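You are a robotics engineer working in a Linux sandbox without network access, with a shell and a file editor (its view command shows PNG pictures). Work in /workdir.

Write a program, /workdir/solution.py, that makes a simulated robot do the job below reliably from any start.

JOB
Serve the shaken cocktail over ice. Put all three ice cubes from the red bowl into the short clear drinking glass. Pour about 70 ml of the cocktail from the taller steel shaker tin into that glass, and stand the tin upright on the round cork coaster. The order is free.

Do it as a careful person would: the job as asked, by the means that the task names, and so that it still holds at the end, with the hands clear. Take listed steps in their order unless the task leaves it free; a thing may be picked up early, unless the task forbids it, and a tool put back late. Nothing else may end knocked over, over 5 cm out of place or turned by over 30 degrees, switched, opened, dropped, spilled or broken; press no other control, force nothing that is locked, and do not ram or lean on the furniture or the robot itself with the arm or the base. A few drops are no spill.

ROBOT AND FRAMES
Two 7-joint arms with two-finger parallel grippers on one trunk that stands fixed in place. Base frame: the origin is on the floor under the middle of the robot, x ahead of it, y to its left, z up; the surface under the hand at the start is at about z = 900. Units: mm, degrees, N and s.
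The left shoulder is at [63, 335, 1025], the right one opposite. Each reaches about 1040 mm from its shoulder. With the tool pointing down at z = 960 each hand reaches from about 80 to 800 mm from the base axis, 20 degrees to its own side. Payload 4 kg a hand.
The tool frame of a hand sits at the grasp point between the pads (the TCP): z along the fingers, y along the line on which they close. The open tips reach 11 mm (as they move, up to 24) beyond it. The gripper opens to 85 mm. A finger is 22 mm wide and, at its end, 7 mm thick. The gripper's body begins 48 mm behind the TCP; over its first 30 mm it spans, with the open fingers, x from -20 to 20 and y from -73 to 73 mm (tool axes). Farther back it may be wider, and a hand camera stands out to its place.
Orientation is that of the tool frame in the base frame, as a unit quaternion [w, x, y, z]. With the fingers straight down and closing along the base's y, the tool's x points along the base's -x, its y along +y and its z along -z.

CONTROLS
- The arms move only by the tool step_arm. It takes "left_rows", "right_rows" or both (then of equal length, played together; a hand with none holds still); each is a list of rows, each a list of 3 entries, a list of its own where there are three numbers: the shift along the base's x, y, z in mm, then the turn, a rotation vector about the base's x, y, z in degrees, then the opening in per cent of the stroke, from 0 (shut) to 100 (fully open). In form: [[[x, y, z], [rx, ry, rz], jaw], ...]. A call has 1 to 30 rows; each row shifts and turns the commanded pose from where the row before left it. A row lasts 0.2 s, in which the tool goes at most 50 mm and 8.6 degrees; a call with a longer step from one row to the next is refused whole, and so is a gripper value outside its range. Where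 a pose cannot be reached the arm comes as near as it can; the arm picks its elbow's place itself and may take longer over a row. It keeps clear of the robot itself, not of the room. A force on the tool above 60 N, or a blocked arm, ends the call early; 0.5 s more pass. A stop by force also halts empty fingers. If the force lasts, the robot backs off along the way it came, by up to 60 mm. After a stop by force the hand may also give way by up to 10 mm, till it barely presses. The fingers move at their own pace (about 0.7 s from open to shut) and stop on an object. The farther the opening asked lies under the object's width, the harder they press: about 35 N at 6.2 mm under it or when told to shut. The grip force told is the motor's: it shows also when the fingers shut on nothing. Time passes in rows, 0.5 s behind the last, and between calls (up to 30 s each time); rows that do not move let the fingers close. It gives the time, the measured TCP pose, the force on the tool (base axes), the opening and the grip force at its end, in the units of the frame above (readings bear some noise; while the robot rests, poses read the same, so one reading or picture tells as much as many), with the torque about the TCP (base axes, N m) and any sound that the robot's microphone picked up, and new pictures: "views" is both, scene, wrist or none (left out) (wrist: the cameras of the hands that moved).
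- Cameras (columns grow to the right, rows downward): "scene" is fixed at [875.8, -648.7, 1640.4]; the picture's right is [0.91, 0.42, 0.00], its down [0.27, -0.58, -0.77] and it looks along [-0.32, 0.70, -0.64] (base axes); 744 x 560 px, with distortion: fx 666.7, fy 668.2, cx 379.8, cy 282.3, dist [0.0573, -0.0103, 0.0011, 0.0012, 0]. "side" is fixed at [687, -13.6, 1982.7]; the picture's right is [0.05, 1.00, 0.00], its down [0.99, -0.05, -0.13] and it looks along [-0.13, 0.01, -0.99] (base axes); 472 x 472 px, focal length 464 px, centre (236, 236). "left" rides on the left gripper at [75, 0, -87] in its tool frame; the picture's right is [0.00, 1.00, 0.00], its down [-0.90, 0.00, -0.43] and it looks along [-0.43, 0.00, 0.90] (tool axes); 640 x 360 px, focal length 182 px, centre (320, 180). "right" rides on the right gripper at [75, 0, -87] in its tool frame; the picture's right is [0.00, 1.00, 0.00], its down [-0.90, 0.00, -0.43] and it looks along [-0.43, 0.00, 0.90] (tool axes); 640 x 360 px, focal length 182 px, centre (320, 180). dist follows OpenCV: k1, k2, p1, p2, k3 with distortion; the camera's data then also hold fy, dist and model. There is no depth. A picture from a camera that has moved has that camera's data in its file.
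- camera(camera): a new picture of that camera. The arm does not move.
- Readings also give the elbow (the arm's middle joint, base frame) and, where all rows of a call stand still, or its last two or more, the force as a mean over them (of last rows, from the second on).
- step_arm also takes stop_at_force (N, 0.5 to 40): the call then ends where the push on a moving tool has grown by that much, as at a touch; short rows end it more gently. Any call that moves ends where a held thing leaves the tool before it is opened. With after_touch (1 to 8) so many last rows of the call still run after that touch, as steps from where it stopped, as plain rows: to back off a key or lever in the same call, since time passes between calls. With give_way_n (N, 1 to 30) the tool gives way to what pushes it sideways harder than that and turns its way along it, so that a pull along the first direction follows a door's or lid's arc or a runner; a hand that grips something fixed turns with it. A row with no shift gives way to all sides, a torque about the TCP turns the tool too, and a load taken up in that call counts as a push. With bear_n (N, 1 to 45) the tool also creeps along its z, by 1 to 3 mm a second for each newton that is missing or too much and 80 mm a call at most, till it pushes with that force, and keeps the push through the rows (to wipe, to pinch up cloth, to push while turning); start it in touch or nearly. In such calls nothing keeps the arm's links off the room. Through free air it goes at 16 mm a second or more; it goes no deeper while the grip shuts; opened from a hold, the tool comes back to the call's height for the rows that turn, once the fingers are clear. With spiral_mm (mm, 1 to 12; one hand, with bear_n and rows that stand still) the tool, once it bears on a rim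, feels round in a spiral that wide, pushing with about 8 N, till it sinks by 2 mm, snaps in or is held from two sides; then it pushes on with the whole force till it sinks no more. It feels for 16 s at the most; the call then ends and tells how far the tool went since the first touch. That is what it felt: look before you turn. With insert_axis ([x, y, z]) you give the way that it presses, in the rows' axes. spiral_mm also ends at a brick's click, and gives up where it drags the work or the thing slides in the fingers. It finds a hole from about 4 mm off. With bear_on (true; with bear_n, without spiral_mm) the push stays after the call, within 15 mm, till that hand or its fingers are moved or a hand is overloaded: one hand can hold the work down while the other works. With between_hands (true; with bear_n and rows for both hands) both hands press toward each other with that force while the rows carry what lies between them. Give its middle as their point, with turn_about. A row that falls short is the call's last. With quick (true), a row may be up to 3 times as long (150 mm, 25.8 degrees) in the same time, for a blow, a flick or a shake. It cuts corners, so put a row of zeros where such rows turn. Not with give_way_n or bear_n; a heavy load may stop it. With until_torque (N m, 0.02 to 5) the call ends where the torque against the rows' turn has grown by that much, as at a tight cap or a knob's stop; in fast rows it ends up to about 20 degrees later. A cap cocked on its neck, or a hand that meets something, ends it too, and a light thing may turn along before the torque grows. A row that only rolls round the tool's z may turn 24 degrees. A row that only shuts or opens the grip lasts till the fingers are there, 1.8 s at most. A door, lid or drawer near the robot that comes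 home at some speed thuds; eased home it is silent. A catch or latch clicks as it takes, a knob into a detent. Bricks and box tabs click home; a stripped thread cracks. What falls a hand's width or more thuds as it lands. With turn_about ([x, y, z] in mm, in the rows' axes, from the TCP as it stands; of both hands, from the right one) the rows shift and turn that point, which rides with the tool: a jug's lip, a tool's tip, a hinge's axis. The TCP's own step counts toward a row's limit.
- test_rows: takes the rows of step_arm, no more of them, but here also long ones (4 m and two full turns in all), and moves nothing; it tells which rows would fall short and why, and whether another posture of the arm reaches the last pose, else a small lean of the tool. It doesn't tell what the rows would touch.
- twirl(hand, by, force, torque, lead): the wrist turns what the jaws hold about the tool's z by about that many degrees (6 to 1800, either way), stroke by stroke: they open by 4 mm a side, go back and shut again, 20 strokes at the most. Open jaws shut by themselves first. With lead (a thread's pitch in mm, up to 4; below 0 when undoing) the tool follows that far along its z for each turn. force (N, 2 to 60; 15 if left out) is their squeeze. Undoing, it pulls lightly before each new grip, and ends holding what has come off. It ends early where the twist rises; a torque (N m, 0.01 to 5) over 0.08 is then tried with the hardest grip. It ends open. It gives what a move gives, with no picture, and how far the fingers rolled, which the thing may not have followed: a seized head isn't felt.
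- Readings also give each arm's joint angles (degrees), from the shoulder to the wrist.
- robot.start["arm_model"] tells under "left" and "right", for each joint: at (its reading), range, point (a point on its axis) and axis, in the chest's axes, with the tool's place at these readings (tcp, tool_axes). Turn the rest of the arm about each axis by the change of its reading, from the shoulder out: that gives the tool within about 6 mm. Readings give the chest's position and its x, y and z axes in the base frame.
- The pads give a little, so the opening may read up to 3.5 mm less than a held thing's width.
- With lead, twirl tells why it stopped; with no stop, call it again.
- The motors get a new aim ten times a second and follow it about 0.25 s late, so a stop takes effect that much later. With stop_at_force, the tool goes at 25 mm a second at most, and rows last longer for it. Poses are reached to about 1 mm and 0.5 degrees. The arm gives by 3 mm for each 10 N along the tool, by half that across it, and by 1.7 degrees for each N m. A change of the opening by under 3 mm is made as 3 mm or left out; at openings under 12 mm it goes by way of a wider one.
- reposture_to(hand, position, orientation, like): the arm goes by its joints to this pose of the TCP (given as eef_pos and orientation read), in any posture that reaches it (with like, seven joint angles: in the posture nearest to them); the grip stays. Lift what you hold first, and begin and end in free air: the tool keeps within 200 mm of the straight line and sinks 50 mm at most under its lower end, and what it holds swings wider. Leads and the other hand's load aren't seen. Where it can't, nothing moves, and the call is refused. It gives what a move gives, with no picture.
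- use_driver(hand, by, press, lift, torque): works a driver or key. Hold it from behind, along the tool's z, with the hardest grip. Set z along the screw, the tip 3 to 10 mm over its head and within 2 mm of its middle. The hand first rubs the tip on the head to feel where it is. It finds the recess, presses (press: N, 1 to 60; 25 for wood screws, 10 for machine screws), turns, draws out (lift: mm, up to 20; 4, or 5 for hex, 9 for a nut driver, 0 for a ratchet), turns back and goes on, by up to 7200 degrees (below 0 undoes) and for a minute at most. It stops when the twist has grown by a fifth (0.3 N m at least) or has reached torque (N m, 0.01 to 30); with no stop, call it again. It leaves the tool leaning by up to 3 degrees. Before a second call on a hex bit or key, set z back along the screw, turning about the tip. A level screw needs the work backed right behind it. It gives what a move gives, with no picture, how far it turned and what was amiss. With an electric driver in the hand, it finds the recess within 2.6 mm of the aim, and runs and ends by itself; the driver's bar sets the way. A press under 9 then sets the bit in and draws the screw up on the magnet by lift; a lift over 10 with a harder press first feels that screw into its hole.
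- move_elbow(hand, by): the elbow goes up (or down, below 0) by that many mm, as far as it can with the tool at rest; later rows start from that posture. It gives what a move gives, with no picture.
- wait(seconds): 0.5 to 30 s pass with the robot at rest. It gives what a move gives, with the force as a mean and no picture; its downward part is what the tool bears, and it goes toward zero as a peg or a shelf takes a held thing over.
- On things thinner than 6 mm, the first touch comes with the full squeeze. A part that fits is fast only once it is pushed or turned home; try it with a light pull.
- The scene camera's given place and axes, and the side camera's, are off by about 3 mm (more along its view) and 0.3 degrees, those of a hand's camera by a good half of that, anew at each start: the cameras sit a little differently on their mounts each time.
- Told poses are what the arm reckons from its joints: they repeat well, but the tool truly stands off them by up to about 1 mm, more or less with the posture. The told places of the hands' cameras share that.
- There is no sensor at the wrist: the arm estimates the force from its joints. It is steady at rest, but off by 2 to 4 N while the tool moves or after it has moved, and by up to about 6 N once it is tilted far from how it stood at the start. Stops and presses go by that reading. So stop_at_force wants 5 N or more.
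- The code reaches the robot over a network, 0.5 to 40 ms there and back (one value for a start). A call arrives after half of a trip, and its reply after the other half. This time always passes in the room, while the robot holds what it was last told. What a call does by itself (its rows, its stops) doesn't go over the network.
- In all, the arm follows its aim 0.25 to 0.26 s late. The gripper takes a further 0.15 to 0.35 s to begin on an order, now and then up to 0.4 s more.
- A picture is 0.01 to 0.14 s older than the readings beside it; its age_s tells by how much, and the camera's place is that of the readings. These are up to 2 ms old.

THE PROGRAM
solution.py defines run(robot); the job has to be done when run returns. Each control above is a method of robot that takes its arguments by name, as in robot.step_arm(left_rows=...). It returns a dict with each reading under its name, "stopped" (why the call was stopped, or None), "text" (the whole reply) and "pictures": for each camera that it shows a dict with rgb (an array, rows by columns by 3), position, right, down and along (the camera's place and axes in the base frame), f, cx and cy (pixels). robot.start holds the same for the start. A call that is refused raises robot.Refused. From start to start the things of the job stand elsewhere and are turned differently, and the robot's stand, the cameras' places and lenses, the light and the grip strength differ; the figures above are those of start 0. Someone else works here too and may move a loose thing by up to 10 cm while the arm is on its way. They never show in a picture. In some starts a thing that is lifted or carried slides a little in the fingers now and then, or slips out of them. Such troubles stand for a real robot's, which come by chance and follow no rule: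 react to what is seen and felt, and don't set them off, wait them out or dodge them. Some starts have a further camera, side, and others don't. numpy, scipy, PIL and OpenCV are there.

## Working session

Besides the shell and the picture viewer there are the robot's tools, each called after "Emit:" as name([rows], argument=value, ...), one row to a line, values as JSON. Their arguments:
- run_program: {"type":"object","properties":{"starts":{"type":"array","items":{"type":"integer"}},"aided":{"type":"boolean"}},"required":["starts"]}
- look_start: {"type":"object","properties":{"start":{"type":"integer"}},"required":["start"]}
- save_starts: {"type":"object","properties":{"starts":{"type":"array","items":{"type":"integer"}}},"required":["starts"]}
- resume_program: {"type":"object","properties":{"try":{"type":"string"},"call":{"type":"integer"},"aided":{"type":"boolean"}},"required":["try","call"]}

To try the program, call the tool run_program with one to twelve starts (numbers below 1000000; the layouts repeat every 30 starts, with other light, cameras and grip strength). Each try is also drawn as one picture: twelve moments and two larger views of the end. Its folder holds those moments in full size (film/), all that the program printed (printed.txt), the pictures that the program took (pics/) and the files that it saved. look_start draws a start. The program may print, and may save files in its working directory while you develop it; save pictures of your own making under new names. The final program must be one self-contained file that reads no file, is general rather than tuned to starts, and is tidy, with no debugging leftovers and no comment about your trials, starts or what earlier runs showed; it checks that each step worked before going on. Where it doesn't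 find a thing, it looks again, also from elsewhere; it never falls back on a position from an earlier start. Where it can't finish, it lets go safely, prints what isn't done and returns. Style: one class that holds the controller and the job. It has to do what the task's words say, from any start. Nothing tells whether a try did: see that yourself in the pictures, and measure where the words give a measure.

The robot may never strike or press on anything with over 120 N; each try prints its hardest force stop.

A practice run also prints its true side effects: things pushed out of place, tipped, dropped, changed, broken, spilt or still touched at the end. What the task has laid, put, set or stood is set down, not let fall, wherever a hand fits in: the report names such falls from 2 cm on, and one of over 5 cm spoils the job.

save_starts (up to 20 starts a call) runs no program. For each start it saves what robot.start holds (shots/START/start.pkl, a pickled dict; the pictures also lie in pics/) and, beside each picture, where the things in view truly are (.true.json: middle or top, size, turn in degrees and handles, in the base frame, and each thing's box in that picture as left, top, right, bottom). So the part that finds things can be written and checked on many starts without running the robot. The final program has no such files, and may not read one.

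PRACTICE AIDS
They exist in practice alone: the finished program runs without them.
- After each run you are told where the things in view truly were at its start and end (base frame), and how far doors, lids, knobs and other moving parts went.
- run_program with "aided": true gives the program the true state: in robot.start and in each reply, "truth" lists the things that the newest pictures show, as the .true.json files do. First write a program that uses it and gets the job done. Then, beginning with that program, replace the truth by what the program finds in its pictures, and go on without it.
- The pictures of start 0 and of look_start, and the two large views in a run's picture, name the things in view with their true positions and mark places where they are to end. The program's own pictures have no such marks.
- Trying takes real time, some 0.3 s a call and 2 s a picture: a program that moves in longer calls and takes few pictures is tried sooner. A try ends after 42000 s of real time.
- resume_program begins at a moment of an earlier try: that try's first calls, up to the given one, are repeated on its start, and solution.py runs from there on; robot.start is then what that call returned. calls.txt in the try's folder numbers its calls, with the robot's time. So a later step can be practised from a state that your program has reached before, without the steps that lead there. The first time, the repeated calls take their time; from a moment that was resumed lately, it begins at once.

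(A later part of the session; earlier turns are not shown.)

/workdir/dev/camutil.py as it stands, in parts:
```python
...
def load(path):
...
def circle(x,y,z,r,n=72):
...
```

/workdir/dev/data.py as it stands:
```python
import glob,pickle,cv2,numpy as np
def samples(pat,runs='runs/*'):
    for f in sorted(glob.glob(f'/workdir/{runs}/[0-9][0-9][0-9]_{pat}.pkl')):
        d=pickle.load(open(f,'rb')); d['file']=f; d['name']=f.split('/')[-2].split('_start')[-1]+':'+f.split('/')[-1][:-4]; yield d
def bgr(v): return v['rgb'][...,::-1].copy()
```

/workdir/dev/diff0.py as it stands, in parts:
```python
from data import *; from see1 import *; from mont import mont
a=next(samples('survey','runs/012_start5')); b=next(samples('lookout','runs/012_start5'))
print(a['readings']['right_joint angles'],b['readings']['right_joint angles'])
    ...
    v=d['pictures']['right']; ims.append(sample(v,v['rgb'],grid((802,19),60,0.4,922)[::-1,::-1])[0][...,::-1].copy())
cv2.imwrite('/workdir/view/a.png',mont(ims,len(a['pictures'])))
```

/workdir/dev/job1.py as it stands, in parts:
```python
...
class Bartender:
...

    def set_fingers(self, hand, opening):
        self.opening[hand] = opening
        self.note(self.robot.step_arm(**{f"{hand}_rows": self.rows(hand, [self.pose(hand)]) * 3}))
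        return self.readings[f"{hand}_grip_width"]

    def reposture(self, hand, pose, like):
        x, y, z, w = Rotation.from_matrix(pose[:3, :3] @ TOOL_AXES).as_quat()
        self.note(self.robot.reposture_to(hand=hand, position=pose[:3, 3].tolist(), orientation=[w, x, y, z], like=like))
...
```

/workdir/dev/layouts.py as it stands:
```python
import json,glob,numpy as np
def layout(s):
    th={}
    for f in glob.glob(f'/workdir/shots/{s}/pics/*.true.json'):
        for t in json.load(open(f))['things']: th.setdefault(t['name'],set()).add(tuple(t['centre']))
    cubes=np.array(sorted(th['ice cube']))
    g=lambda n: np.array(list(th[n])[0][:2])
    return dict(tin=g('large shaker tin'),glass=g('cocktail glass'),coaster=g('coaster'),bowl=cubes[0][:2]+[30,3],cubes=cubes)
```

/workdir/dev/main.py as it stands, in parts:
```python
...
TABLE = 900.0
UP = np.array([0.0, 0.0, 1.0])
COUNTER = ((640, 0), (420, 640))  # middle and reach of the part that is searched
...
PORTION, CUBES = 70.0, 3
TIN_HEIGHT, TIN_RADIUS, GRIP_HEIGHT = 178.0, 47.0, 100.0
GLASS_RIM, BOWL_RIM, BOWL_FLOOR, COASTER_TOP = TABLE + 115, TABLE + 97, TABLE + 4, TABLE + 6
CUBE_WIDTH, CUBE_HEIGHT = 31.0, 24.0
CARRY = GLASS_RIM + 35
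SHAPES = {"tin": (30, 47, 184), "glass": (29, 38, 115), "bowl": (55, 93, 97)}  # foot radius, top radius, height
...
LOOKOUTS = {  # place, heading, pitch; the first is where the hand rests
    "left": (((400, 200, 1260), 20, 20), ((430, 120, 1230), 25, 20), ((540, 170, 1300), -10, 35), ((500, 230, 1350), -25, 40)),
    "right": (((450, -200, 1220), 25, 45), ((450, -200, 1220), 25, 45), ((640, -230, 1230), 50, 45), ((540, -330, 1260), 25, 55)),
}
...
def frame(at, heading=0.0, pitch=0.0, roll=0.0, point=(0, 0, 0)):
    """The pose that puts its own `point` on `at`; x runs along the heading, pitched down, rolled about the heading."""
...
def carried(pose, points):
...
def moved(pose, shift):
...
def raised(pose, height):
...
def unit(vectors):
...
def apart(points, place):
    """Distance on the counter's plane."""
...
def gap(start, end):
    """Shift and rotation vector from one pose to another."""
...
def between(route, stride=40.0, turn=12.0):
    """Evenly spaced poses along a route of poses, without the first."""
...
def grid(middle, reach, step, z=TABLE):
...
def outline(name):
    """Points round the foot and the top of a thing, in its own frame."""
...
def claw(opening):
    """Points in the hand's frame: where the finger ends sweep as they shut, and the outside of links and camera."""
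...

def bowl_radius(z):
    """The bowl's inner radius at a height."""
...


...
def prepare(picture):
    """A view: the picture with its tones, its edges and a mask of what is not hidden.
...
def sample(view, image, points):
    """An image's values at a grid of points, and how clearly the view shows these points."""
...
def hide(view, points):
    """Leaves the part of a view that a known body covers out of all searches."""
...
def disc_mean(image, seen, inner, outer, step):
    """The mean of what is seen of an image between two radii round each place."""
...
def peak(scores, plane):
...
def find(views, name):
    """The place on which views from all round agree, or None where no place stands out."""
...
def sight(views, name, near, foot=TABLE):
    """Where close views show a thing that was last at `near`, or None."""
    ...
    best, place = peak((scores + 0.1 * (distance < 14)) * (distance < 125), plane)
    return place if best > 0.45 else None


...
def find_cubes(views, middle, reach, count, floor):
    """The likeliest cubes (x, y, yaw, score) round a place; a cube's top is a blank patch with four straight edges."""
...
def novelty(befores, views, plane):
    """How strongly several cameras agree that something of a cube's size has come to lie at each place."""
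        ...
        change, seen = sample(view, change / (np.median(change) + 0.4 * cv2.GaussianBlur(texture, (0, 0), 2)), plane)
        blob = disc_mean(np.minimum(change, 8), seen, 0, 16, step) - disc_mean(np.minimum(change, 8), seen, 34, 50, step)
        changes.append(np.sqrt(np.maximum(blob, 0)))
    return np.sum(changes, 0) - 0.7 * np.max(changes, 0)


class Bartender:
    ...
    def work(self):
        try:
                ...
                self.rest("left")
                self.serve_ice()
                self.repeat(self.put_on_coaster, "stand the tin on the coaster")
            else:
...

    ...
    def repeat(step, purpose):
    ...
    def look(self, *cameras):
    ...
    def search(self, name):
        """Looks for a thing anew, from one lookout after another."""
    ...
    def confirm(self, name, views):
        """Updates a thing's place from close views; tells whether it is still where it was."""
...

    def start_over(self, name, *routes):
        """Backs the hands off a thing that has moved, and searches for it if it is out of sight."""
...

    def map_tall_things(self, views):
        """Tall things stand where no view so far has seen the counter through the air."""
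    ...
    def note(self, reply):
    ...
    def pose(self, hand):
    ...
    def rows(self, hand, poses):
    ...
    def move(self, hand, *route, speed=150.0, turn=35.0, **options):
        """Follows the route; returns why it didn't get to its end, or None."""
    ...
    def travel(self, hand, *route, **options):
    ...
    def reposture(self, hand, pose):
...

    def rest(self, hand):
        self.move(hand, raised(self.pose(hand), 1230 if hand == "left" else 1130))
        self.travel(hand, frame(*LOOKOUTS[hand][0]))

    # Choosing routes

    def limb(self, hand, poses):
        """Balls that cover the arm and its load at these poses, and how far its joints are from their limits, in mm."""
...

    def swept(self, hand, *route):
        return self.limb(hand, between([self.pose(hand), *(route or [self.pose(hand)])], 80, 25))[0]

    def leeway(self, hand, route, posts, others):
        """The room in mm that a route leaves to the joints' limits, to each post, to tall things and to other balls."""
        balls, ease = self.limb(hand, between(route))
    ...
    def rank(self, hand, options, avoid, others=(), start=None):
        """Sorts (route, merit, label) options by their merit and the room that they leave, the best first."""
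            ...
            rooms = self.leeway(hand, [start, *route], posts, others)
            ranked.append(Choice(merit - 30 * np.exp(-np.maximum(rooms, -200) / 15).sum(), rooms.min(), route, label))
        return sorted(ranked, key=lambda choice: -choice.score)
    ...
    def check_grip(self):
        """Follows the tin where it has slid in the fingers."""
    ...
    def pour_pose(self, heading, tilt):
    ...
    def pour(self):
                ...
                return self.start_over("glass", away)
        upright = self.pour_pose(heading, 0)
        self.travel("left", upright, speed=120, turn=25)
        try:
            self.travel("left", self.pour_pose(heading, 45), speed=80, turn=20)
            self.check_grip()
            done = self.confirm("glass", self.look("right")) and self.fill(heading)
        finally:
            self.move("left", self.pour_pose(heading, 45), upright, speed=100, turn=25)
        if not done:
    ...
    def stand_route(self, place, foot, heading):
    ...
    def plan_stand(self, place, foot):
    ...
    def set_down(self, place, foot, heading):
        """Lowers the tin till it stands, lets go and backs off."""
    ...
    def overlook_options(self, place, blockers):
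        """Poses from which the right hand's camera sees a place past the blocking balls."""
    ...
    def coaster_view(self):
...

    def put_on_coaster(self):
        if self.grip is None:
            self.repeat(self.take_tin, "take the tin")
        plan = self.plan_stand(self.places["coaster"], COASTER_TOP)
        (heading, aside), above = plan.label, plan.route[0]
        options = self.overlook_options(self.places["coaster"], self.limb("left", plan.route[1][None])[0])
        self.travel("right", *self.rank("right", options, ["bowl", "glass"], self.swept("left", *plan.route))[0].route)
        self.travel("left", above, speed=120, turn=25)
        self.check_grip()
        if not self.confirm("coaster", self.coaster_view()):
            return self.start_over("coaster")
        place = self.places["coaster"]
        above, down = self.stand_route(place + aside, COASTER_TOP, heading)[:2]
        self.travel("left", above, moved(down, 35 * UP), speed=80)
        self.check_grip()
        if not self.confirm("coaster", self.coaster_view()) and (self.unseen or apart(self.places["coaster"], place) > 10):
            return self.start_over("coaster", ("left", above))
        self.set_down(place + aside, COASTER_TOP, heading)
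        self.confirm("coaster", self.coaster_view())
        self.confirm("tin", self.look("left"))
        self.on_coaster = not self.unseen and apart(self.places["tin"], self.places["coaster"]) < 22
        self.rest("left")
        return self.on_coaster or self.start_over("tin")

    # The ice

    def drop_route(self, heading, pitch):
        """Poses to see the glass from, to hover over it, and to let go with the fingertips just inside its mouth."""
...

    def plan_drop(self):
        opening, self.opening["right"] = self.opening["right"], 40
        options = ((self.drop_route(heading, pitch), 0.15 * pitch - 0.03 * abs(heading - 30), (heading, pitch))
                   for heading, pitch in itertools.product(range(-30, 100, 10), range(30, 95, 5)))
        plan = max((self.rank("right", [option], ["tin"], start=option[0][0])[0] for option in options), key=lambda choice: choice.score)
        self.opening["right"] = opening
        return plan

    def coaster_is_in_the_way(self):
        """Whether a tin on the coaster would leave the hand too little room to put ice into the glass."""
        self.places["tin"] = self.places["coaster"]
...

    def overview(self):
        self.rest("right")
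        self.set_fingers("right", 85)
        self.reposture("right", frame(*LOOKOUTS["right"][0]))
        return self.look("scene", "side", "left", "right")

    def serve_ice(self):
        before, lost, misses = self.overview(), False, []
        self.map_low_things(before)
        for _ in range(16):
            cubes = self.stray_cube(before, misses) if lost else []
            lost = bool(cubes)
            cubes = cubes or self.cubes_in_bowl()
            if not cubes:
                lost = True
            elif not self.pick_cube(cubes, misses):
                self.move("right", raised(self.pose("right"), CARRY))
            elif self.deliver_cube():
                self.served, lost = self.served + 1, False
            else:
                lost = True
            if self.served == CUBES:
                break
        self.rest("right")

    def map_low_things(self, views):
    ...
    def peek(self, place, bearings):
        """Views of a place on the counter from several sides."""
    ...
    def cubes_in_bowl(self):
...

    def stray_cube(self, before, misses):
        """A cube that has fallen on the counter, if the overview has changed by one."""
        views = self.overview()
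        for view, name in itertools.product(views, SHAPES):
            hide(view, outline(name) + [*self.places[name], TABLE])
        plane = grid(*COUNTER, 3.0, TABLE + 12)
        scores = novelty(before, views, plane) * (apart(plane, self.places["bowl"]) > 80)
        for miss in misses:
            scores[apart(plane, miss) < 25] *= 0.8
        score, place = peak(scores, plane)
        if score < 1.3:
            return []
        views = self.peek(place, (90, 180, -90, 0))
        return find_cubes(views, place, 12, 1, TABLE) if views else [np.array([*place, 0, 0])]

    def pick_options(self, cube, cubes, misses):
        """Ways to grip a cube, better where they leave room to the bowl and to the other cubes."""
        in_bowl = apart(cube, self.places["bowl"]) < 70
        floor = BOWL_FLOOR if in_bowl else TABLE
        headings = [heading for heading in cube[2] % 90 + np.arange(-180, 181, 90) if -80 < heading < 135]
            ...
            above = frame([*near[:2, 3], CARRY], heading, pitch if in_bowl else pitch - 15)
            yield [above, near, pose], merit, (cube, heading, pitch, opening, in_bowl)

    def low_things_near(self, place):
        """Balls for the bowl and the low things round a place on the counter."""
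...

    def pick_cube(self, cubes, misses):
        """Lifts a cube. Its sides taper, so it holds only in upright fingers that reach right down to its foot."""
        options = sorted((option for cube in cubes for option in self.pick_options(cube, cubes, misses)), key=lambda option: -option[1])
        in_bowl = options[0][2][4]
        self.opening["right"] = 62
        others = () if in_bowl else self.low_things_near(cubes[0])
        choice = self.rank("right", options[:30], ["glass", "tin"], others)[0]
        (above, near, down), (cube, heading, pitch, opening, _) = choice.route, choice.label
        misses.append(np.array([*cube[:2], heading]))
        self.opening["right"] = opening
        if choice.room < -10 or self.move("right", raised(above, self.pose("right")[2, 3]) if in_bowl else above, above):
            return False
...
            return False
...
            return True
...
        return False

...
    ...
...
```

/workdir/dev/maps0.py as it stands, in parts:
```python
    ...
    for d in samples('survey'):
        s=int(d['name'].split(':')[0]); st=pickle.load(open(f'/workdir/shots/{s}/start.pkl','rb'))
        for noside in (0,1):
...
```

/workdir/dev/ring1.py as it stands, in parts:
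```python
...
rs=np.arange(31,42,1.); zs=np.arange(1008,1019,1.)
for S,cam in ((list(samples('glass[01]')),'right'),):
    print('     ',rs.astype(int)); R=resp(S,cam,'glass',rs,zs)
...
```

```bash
        if in_bowl and not self.confirm("bowl", self.look("right")) and not self.unseen:
            return False
        self.move("right", near, speed=80)
        self.move("right", down, speed=25, stop_at_force=14)
        short = gap(down, self.pose("right"))[0][2]
        gripped = short < 9 and 21 < self.set_fingers("right", 18, press=short + 3) < 37
        if gripped and pitch != 90:
            self.slide_cube(cube, in_bowl, others)
        elif gripped and not self.move("right", near, above, speed=120) and self.holds_cube():
            misses.pop()
            return True
        self.set_fingers("right", opening)
        self.move("right", moved(self.pose("right"), gap(down, near)[0]), speed=80)
        return False

    def slide_cube(self, cube, in_bowl, others):
        """Slides a gripped cube to where upright fingers can take it."""
        pose = moved(self.pose("right"), 2 * UP)
        if in_bowl:
            self.move("right", moved(pose, [*(0.6 * (self.places["bowl"] - cube[:2])), 0]), speed=25, stop_at_force=12)
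            return
        options = []
        for bearing, length in itertools.product(range(0, 360, 20), (40, 80, 120, 170, 220)):
            shift = length * ahead(bearing)
            beyond = max(apart(cube[:2] + shift[:2], self.shoulder["right"]) - DOWNWARD_REACH, 0)
            options.append(([moved(pose, shift)], -0.5 * beyond - 0.02 * length, None))
        self.move("right", *self.rank("right", options, ["glass", "tin"], others)[0].route, speed=50)

    def holds_cube(self):
        return self.opening["right"] < 20 and self.readings["right_grip_width"] > 21

    def carry_options(self, goal):
        """Routes to a pose, better where they pass over bare counter."""
        start = self.pose("right")
        halfway = between([start, goal], 1000, 1000 / 3)
        halfway = moved(start, gap(start, goal)[0] / 2)
        halfway[:3, :3] = Rotation.from_rotvec(gap(start, goal)[1] / 2, degrees=True).as_matrix() @ start[:3, :3]
        across = unit(np.cross(gap(start, goal)[0], UP))
        for aside, up in itertools.product(range(-150, 151, 50), (0, 70)):
            route = [moved(halfway, aside * across + up * UP), goal]
            path = between([start, *route], 20, 90)[:, :3, 3]
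            overflown = (cdist(path[:, :2], self.low[:, :2]).min(1, initial=500) < 25).sum()
            yield route, -1.5 * overflown - 0.04 * abs(aside) - 0.1 * up, None

    def deliver_cube(self):
        """Carries the held cube to the glass and lets it go there; tells whether it was held till then."""
        for _ in range(5):
            plan = self.plan_drop()
            if plan.room < 0:
                raise RuntimeError("the hand has no room over the glass")
            way_back = self.pose("right")
            carry = self.rank("right", self.carry_options(plan.route[0]), SHAPES)[0].route
            if not self.carry(*carry):
                return False
            steady = self.confirm("glass", self.look("right"))
            if steady:
                if not self.carry(self.drop_route(*plan.label)[1]):
                    return False
                place, fingers = self.places["glass"], carried(self.pose("right"), claw(CUBE_WIDTH)[0])
                steady = self.confirm("glass", [hide(view, fingers) for view in self.look("right")])
                self.places["glass"] = place if steady else self.places["glass"]
            if steady:
                _, hover, release = self.drop_route(*plan.label)
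                blocked = self.move("right", release, speed=25, stop_at_force=8) and self.holds_cube()
                if not blocked:
                    self.set_fingers("right", max(self.readings["right_grip_width"], CUBE_WIDTH) + 7)
                    self.travel("right", hover, speed=80)
                    self.move("right", *carry[::-1])
                    return True
            if not self.carry(raised(self.pose("right"), plan.route[0][2, 3]), plan.route[0]):
                return False
            self.start_over("glass")
        raise RuntimeError("couldn't bring the ice over the glass")

    def carry(self, *route):
        """Moves the held cube; tells whether it is still held."""
        why = self.move("right", *route, speed=180, turn=40)
        if why and self.holds_cube():
            self.wait(1.0)
            if self.holds_cube():
                raise RuntimeError(f"the right hand didn't get through: {why}")
        return self.holds_cube()

    def return_cube(self):
        above = frame([*self.places["bowl"], CARRY], 0, 90)
        self.move("right", raised(self.pose("right"), 1130))
        self.travel("right", above)
        self.move("right", moved(above, (BOWL_FLOOR + 23 - CARRY) * UP), speed=25, stop_at_force=8)
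        self.set_fingers("right", 44)


def run(robot):
    Bartender(robot).work()
EOF
python - <<'EOF'
import re
s=open('/workdir/dev/main.py').read()
s=s.replace("import itertools\n","import itertools\nfrom collections import namedtuple\n")
s=s.replace("from scipy.spatial.transform import Rotation\n","from scipy.spatial.distance import cdist\nfrom scipy.spatial.transform import Rotation\n")
s=s.replace("\n\n# Geometry\n","\nChoice = namedtuple(\"Choice\", \"score room route label\")\n\n\n# Geometry\n")
s=s.replace("def carried(pose, points):","TIN_GRIP = frame((-7, 0, GRIP_HEIGHT), pitch=20)  # the left hand's pose in the tin's frame\n\n\ndef carried(pose, points):")
s=s.replace("raised(self.pose(\"left\"), self.pour_pose(heading, 45)[2, 3]) if False else ","")
s=s.replace("        halfway = between([start, goal], 1000, 1000 / 3)\n","")
s=s.replace("            way_back = self.pose(\"right\")\n","")
s=s.replace("        self.places = {}\n","        self.places = {}\n        self.unseen = False  # whether the last close look missed its thing\n")
open('/workdir/dev/main.py','w').write(s)
EOF
cat > dev/test1.py <<'EOF'
from data import *; import main as M, time
from layouts import layout
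def pose(r,h):
    w,x,y,z=r[h+'_orientation']; P=np.eye(4); P[:3,:3]=M.Rotation.from_quat([x,y,z,w]).as_matrix()@M.TOOL_AXES; P[:3,3]=r[h+'_eef_pos']; return P
def truth(d,n): return next((t for t in d['truth'] if t['name']==n),None)
if __name__=='__main__':
  for tag,cam,name,fl,mask in (('tin0','left','tin',900,0),('tin1','left','tin',900,0),('placed','left','tin',906,0),('glass0','right','glass',900,0),('glass1','right','glass',900,0),('glass2','right','glass',900,0),('glass3','right','glass',900,0),('drop0','right','glass',900,0),('drop1','right','glass',900,0),('drop1','right','glass',900,'f'),('coaster1','right','coaster',900,'t'),('coaster2','right','coaster',900,'t'),('placed','right','coaster',900,'p'),('bowl0','right','bowl',900,0),('bowl1','right','bowl',900,0),('peek','right','bowl',900,0)):
    out=[];seen=set()
    for d in samples(tag,'runs/01[012]*'):
        s=d['name'].split(':')[0]
        if s in seen and tag!='peek' or len(out)>7: continue
        seen.add(s); v=M.prepare(d['pictures'][cam]); c=d['places'][name]
        if mask=='f': M.hide(v,M.carried(pose(d['readings'],'right'),M.claw(31)[0]))
        if mask=='t': M.hide(v,M.carried(pose(d['readings'],'left')@np.linalg.inv(M.TIN_GRIP),M.outline('tin')))
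        if mask=='p': M.hide(v,M.outline('tin')+[*d['places']['tin'],906])
        P=M.grid(c,225,1,fl); E=M.evidence(v,name,P); dist=M.apart(P,c)
        b,p=M.peak(E*(dist<16),P); e=p-c
        out.append(f'{100*b:3.0f}/{100*E[(dist>35)&(dist<125)].max():2.0f}({e[0]:+.0f},{e[1]:+.0f})')
    print(f'{tag:8s} {cam:5s} {name:7s}',' '.join(out))
EOF
cd dev; time python test1.py
```

```text
tin0     left  tin      68/19(-2,+0)  67/19(-1,-1)  56/23(-1,+0)  67/17(-1,+0)  61/15(-1,-3)  55/17(+0,+1)  57/17(+2,+0)
tin1     left  tin      68/18(-1,-1)  58/19(-2,-2)  54/16(-1,+1)  70/19(-1,+0)  64/18(-1,-3)  62/14(-1,+1)  58/19(+2,+0)
placed   left  tin      71/22(-1,+0)  76/22(+0,+0)  70/25(+0,-1)  67/18(+0,-3)  66/21(+0,+1)  67/17(+2,-1)
glass0   right glass    95/36(+1,+0)  88/30(+0,+1)  76/27(+1,+0)  57/17(+1,-1)  78/24(+0,-2)  70/31(+2,+2)  85/26(-1,+1)
glass1   right glass    97/23(+1,-3)  89/29(+0,-3)  75/17(+1,+0)  72/18(+0,-1)  93/20(-2,-4)  83/21(+2,+2)  84/27(-1,+0)
glass2   right glass    96/29(+1,-4)  93/31(+1,+0)  78/23(+0,+0)  68/23(+0,-1)  92/24(-1,-3)  84/31(+2,+2)  86/28(-1,+1)
glass3   right glass    96/43(+1,-4)  95/32(+1,+0)  79/31(+0,+0)  70/26(+0,-1)  94/28(-1,-3)  84/29(+2,+2)  88/24(-1,+1)
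drop0    right glass    72/28(+0,-3)  38/25(+0,+0)  43/32(+0,-1)  49/27(+2,+0)  67/30(+0,+1)
drop1    right glass    45/29(+0,-1)  32/19(-6,-2)  41/19(+4,-4)  43/23(-1,+4)  41/28(+0,+2)
drop1    right glass    55/31(+1,-1)  33/19(-9,+1)  41/19(+3,-4)  39/23(+0,+0)  42/32(+0,+2)
coaster1 right coaster  87/26(+1,+0)  77/24(+0,+3)  81/25(+1,+2)  81/22(+0,-1)  79/31(+2,+4)  86/26(+0,+2)
coaster2 right coaster  49/46(+0,-1)  52/22(+0,+3)  39/29(+2,+2)  60/34(+1,-1)  34/27(-3,-3)  42/33(+11,+0)
placed   right coaster  52/29(+3,+4)  46/21(+3,-1)  43/18(+3,+4)  66/23(+2,+0)  51/22(+3,+2)  48/27(+10,+2)
bowl0    right bowl     66/17(-1,-2)  84/14(-2,+1)  73/13(-3,-1)  74/14(-1,+0)  77/14(+0,-2)  71/16(+2,+2)
bowl1    right bowl     54/28(-5,-3)  84/28(-1,+0)  77/22(-3,-2)  73/24(-2,-1)  82/22(+0,-2)  67/24(+0,+2)
peek     right bowl     73/14(+0,+2)  80/18(+0,+2)  78/19(+0,+2)  81/26(+0,+2)  71/14(+1,+2)  81/17(+0,+1)  78/19(+0,+1)  80/26(+1,+1)
real	0m15.332s
user	0m14.946s
sys	0m0.704s
```

```bash
cd /workdir; cat > dev/ed.py <<'EOF'
P='/workdir/dev/main.py'
def sub(*pairs):
    s=open(P).read()
    for a,b in zip(pairs[::2],pairs[1::2]):
        assert s.count(a)==1,(s.count(a),a)
        s=s.replace(a,b)
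    open(P,'w').write(s)
def method(name,text):
    """replace a whole def (function or method) by text"""
    import re
    s=open(P).read()
    m=re.search(r'^( *)def '+name+r'\(.*?(?=^\1(?:def |@|# |class )|^def |^class |\Z)',s,re.S|re.M); assert m,name
    tail='\n\n' if m.group(1) else '\n\n\n'
    if m.group(1) and s[m.end():].startswith('def '): tail='\n\n\n'
    s=s[:m.start()]+(text.strip('\n')+tail if text.strip() else '')+s[m.end():]
    open(P,'w').write(s)
EOF
cd dev; python - <<'EOF'
from ed import *
sub('return place if best > 0.45 else None','return place if best > 0.38 else None',
'"left": (((400, 200, 1260), 20, 20),','"left": (((400, 200, 1260), 10, 40),',
'''    def start_over(self''','''    def has_left(self, name, views):
        """Whether views that show only part of a thing have it clearly somewhere else."""
        place = sight(views, name, self.places[name])
        if place is None or apart(place, self.places[name]) < 15:
            return False
        self.places[name], self.unseen = place, False
        return True

    def start_over(self''',
'''            self.travel("left", self.pour_pose(heading, 45), speed=80, turn=20)
''','''            self.travel("left", leaning, speed=80, turn=20)
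''',
'        upright = self.pour_pose(heading, 0)\n','        upright, leaning = self.pour_pose(heading, 0), self.pour_pose(heading, 45)\n',
'self.move("left", self.pour_pose(heading, 45), upright,','self.move("left", leaning, upright,',
'across = unit(np.cross(gap(start, goal)[0], UP))','across = unit(np.cross(gap(start, goal)[0], UP) + 1e-6)')
method('set_fingers','''
    def set_fingers(self, hand, opening):
        """Gives the width that the fingers reach."""
        self.opening[hand] = opening
        self.note(self.robot.step_arm(**{f"{hand}_rows": self.rows(hand, [self.pose(hand)] * 3)}))
        return self.readings[f"{hand}_grip_width"]
''')
method('rest','''
    def rest(self, hand):
        place, heading, pitch = LOOKOUTS[hand][0]
        self.move(hand, raised(self.pose(hand), 1230 if hand == "left" else 1130))
        self.travel(hand, frame(place, heading, GRIP_PITCH if hand == "left" and self.grip is not None else pitch))
''')
sub('TIN_HEIGHT, TIN_RADIUS, GRIP_HEIGHT = 178.0, 47.0, 100.0','TIN_HEIGHT, TIN_RADIUS, GRIP_HEIGHT, GRIP_PITCH = 178.0, 47.0, 100.0, 20.0','GRIP_HEIGHT), pitch=20)','GRIP_HEIGHT), pitch=GRIP_PITCH)')
method('swept','''
    def swept(self, hand, *route):
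        """Balls that cover the arm from where it is, along a route."""
        return self.limb(hand, between([self.pose(hand), self.pose(hand), *route], 80, 25))[0]
''')
method('put_on_coaster','''
    def put_on_coaster(self):
        if self.grip is None:
            self.repeat(self.take_tin, "take the tin")
        plan = self.plan_stand(self.places["coaster"], COASTER_TOP)
        (heading, aside), coming = plan.label, self.swept("left", *plan.route)
        options = [(route, merit - crowding(self.leeway("right", route * 2, (), coming)), label)
                   for route, merit, label in self.overlook_options(self.places["coaster"], self.limb("left", plan.route[1][None])[0])]
        self.travel("right", *self.rank("right", options, ["bowl", "glass"], self.swept("left"))[0].route)
        self.travel("left", plan.route[0], speed=120, turn=25)
        self.check_grip()
        if not self.confirm("coaster", self.coaster_view()):
            return self.start_over("coaster")
        place = self.places["coaster"] + aside
        above, down = self.stand_route(place, COASTER_TOP, heading)[:2]
        self.travel("left", above, moved(down, 35 * UP), speed=80)
        self.check_grip()
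        if self.has_left("coaster", self.coaster_view()):
            return self.start_over("coaster", ("left", above))
        self.set_down(place, COASTER_TOP, heading)
        self.has_left("coaster", self.coaster_view())
        self.confirm("tin", self.look("left"))
        self.on_coaster = not self.unseen and apart(self.places["tin"], self.places["coaster"]) < 20
        self.rest("left")
        return self.on_coaster or self.start_over("tin")
''')
sub('merit - 30 * np.exp(-np.maximum(rooms, -200) / 15).sum(), rooms.min()','merit - crowding(rooms), rooms.min()',
'def bowl_radius(z):','''def crowding(rooms):
    """The cost of having only so many mm of room."""
    return 30 * np.exp(-np.maximum(rooms, -200) / 15).sum()


def bowl_radius(z):''')
method('plan_drop','''
    def plan_drop(self):
        opening, self.opening["right"] = self.opening["right"], 40
        left_arm, plans = self.limb("left", frame(*LOOKOUTS["left"][0])[None])[0], []
        for heading, pitch in itertools.product(range(-30, 100, 10), range(30, 95, 5)):
            route = self.drop_route(heading, pitch)
            plans += self.rank("right", [(route, 0.15 * pitch - 0.03 * abs(heading - 30), (heading, pitch))], ["tin"], left_arm, route[0])
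        self.opening["right"] = opening
        return max(plans, key=lambda plan: plan.score)
''')
method('overview','''
    def overview(self):
        """Views of the counter with the arms at rest, in which the tin, the glass and the bowl are left out."""
        self.rest("right")
        self.set_fingers("right", 85)
        self.reposture("right", frame(*LOOKOUTS["right"][0]))
        views = self.look("scene", "side", "left", "right")
        for view, name in itertools.product(views, SHAPES):
            hide(view, outline(name) + [*self.places[name], TABLE])
        return views
''')
method('serve_ice','''
    def serve_ice(self):
        before, misses, lost, in_vain = self.overview(), [], False, 0
        self.map_low_things(before)
        for _ in range(18):
            cubes = self.stray_cube(before, misses) if lost or self.served == CUBES else []
            if not cubes and (self.served == CUBES or in_vain > 1):
                break
            lost = bool(cubes)
            cubes = cubes or self.cubes_in_bowl()
            if not cubes:
                lost, in_vain = True, in_vain + 1
            elif not self.pick_cube(cubes, misses):
                self.move("right", raised(self.pose("right"), CARRY))
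            else:
                lost = not self.deliver_cube()
                self.served = min(self.served, CUBES - 1) + (not lost)
        self.rest("right")
''')
method('stray_cube','''
    def stray_cube(self, before, misses):
        """A cube that has come to lie on the counter since the views `before`, if there is one."""
        plane = grid(*COUNTER, 3.0, TABLE + 12)
        scores = novelty(before, self.overview(), plane)
        for miss in misses:
            scores[apart(plane, miss) < 25] *= 0.8
        score, place = peak(scores, plane)
        if score < 1.3:
            return []
        views = self.peek(place, (90, 180, -90, 0))
        return find_cubes(views, place, 12, 1, TABLE) if views else [np.array([*place, 0, 0])]
''')
sub('''        blob = disc_mean(np.minimum(change, 8), seen, 0, 16, step) - disc_mean(np.minimum(change, 8), seen, 34, 50, step)
''','''        change, seen = np.minimum(change, 8), seen * sample(before, texture, plane)[1]
        blob = disc_mean(change, seen, 0, 16, step) - disc_mean(change, seen, 34, 50, step)
''')
method('pick_cube','''
    def pick_cube(self, cubes, misses):
        """Lifts a cube. Its sides taper, so it holds only in upright fingers that reach right down to its foot."""
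        options = sorted((option for cube in cubes for option in self.pick_options(cube, cubes, misses)), key=lambda option: -option[1])
        in_bowl = self.in_bowl(cubes[0])
        self.opening["right"] = 62
        others = () if in_bowl else self.low_things_near(cubes[0])
        choice = self.rank("right", options[:30], ["glass", "tin"], others)[0]
        (above, near, down), (cube, heading, pitch, opening) = choice.route, choice.label
        misses.append(np.array([*cube[:2], heading]))
        self.opening["right"] = opening
        if choice.room < -10 or self.move("right", above) or in_bowl and self.has_left("bowl", self.look("right")):
            return False
        self.move("right", near, speed=80)
        self.move("right", down, speed=25, stop_at_force=14)
        if gap(down, self.pose("right"))[0][2] < 9 and self.set_fingers("right", 36) < 39:
            self.move("right", moved(down, -3 * UP), speed=25)
            self.set_fingers("right", 18)
            if self.holds_cube() and pitch != 90:
                self.slide_cube(cube, others)
            elif self.holds_cube() and self.carry(near, above, speed=120):
                misses.pop()
                return True
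        self.set_fingers("right", opening)
        self.move("right", moved(self.pose("right"), gap(down, near)[0]), speed=80)
        return False
''')
sub('def slide_cube(self, cube, in_bowl, others):','def slide_cube(self, cube, others):',
'''        if in_bowl:
            self.move("right", moved(pose, [*(0.6''','''        if self.in_bowl(cube):
            self.move("right", moved(pose, [*(0.6''',
'        in_bowl = apart(cube, self.places["bowl"]) < 70\n','        in_bowl = self.in_bowl(cube)\n',
'merit, (cube, heading, pitch, opening, in_bowl)','merit, (cube, heading, pitch, opening)',
'    def pick_options(self','''    def in_bowl(self, cube):
        return apart(cube, self.places["bowl"]) < 70

    def pick_options(self''',
'self.readings["right_grip_width"] > 21','21 < self.readings["right_grip_width"] < 36')
method('deliver_cube','''
    def deliver_cube(self):
        """Carries the held cube to the glass and lets it go there; tells whether it was held till then."""
        for _ in range(5):
            plan = self.plan_drop()
            if plan.room < 0:
                raise RuntimeError("the hand has no room over the glass")
            via, lookout = self.rank("right", self.carry_options(plan.route[0]), SHAPES)[0].route
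            if not self.carry(via, lookout):
                return False
            if self.confirm("glass", self.look("right")):
                _, hover, release = self.drop_route(*plan.label)
                if not self.carry(hover):
                    return False
                fingers = carried(self.pose("right"), claw(CUBE_WIDTH)[0])
                if not self.has_left("glass", [hide(view, fingers) for view in self.look("right")]):
                    if not self.move("right", release, speed=25, stop_at_force=8) or not self.holds_cube():
                        self.set_fingers("right", max(self.readings["right_grip_width"], CUBE_WIDTH) + 7)
                        self.travel("right", hover, speed=80)
                        self.move("right", lookout, via)
                        return True
                if not self.carry(hover, lookout):
                    return False
            self.start_over("glass")
        raise RuntimeError("couldn't bring the ice over the glass")
''')
sub('def carry(self, *route):','def carry(self, *route, speed=180):','why = self.move("right", *route, speed=180, turn=40)','why = self.move("right", *route, speed=speed, turn=40)')
EOF
cat > test2.py <<'EOF'
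from test1 import *; from mont import mont
class R: pass
def bot(s):
    r=R(); r.start=pickle.load(open(f'/workdir/shots/{s}/start.pkl','rb')); return M.Bartender(r)
if __name__=='__main__':
  ims=[];lab=[]
  for d in samples('survey','runs/01[012]*'):
    s=int(d['name'].split(':')[0]); run=d['file'].split('/')[-2]; b=bot(s)
    V=[M.prepare(p) for n,p in b.robot.start['pictures'].items() if n!='side']+[M.prepare(d['pictures'][c]) for c in('left','right')]
    t=time.time(); out=[]
    for n in M.RINGS:
        p=M.find(V,n); out.append(None if p is None else (p-d['places'][n]).round().tolist()); b.places[n]=d['places'][n]
    t=time.time()-t; b.map_tall_things(V); T0=b.tall.copy(); bare0=b.bare.copy()
    for g in samples('glass[01]','runs/'+run): b.map_tall_things([M.prepare(g['pictures']['right'])])
    O=[M.prepare(d['pictures'][c]) for c in('scene','left','right')]
    for v in O:
        for n in M.SHAPES: M.hide(v,M.outline(n)+[*b.places[n],900])
    b.map_low_things(O)
    print(s,out,round(t,1),len(T0),len(b.tall),len(b.low))
    im=cv2.cvtColor((np.nan_to_num(bare0)*150).astype(np.uint8),8); im=cv2.resize(im,None,fx=2,fy=2,interpolation=0); o=b.counter[0,0,:2]
    px=lambda p:tuple(int(x) for x in ((np.array(p[:2])-o)/2.5)[::-1])
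    for p in b.low: cv2.circle(im,px(p),1,(255,128,0),-1)
    for p in T0: cv2.circle(im,px(p),2,(0,255,255),-1)
    for p in b.tall: cv2.circle(im,px(p),2,(0,255,0),-1)
    P=d['places']
    for p,r in ((P['tin'],47),(P['glass'],38),(P['coaster'],50),(P['bowl'],92),(P['bowl']+[-25,677],60),(P['bowl']+[75,186],70)): cv2.circle(im,px(p),int(r/2.5),(0,0,255),1)
    ims.append(im);lab.append(s)
  cv2.imwrite('/workdir/view/a.png',mont(ims,3,1,lab))
  a=next(samples('survey','runs/012_start5')); c=next(samples('lookout','runs/012_start5'))
  for cams in (('scene','left','right'),('scene','left','right','side'),('scene','right')):
    A,B=([M.prepare(x['pictures'][n]) for n in cams] for x in (a,c))
    for v in A+B:
        for n in M.SHAPES: M.hide(v,M.outline(n)+[*a['places'][n],900])
    P=M.grid(*M.COUNTER,3.,912); S=M.novelty(A,B,P); s,p=M.peak(S,P); print(cams,s,p,M.peak(S*(M.apart(P,p)>40),P))
  print(M.find_cubes([M.prepare(d['pictures']['right']) for d in samples('near','runs/012_start5')],p,12,1,900),'true 802 19 19')
  print([b.limb('left',M.frame(*l)[None])[1] for l in M.LOOKOUTS['left']],[b.limb('right',M.frame(*l)[None])[1] for l in M.LOOKOUTS['right']])
EOF
python test2.py
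```

```text
27 [[1.0, -1.0], [2.0, 1.0], [0.0, 1.0], [2.0, 1.0]] 2.6 145 84 9026
1 [[0.0, -1.0], [-1.0, 1.0], [0.0, 1.0], [1.0, 3.0]] 2.4 123 104 10248
11 [[-1.0, -2.0], [2.0, 4.0], [-2.0, 1.0], [-1.0, 2.0]] 2.6 103 64 11024
12 [[1.0, -1.0], [5.0, -2.0], [0.0, -1.0], [0.0, -1.0]] 2.6 151 95 9266
20 [[0.0, -1.0], [1.0, 0.0], [0.0, 1.0], [2.0, 0.0]] 2.7 169 106 9976
24 [[-1.0, 2.0], [3.0, 2.0], [-2.0, 1.0], [1.0, 3.0]] 2.7 186 92 9926
7 [[1.0, -2.0], [-1.0, -4.0], [0.0, 1.0], [2.0, 0.0]] 2.7 144 109 10246
38 [[-1.0, 1.0], [1.0, 3.0], [0.0, 3.0], [4.0, -1.0]] 2.6 66 66 11312
5 [[-2.0, 0.0], [-4.0, 2.0], [0.0, 1.0], [0.0, 2.0]] 2.6 114 114 9876
('scene', 'left', 'right') 3.4376852206829898 [802.  24.] (np.float64(1.4008917522754736), array([676., 414.]))
('scene', 'left', 'right', 'side') 5.159018462508351 [802.  21.] (np.float64(1.7248569749135714), array([676., 411.]))
('scene', 'right') 1.7315553033687485 [796.  24.] (np.float64(0.9572207464093969), array([229., 279.]))
[array([7.99000000e+02, 2.00000000e+01, 1.50000000e+01, 6.55433685e-02])] true 802 19 19
[np.float64(144.15857432117133), np.float64(94.0684368170115), np.float64(26.514030789803677), np.float64(40.1927437107875)] [np.float64(161.76988950839018), np.float64(161.76988950839018), np.float64(109.97762853815959), np.float64(135.32891692336352)]
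```

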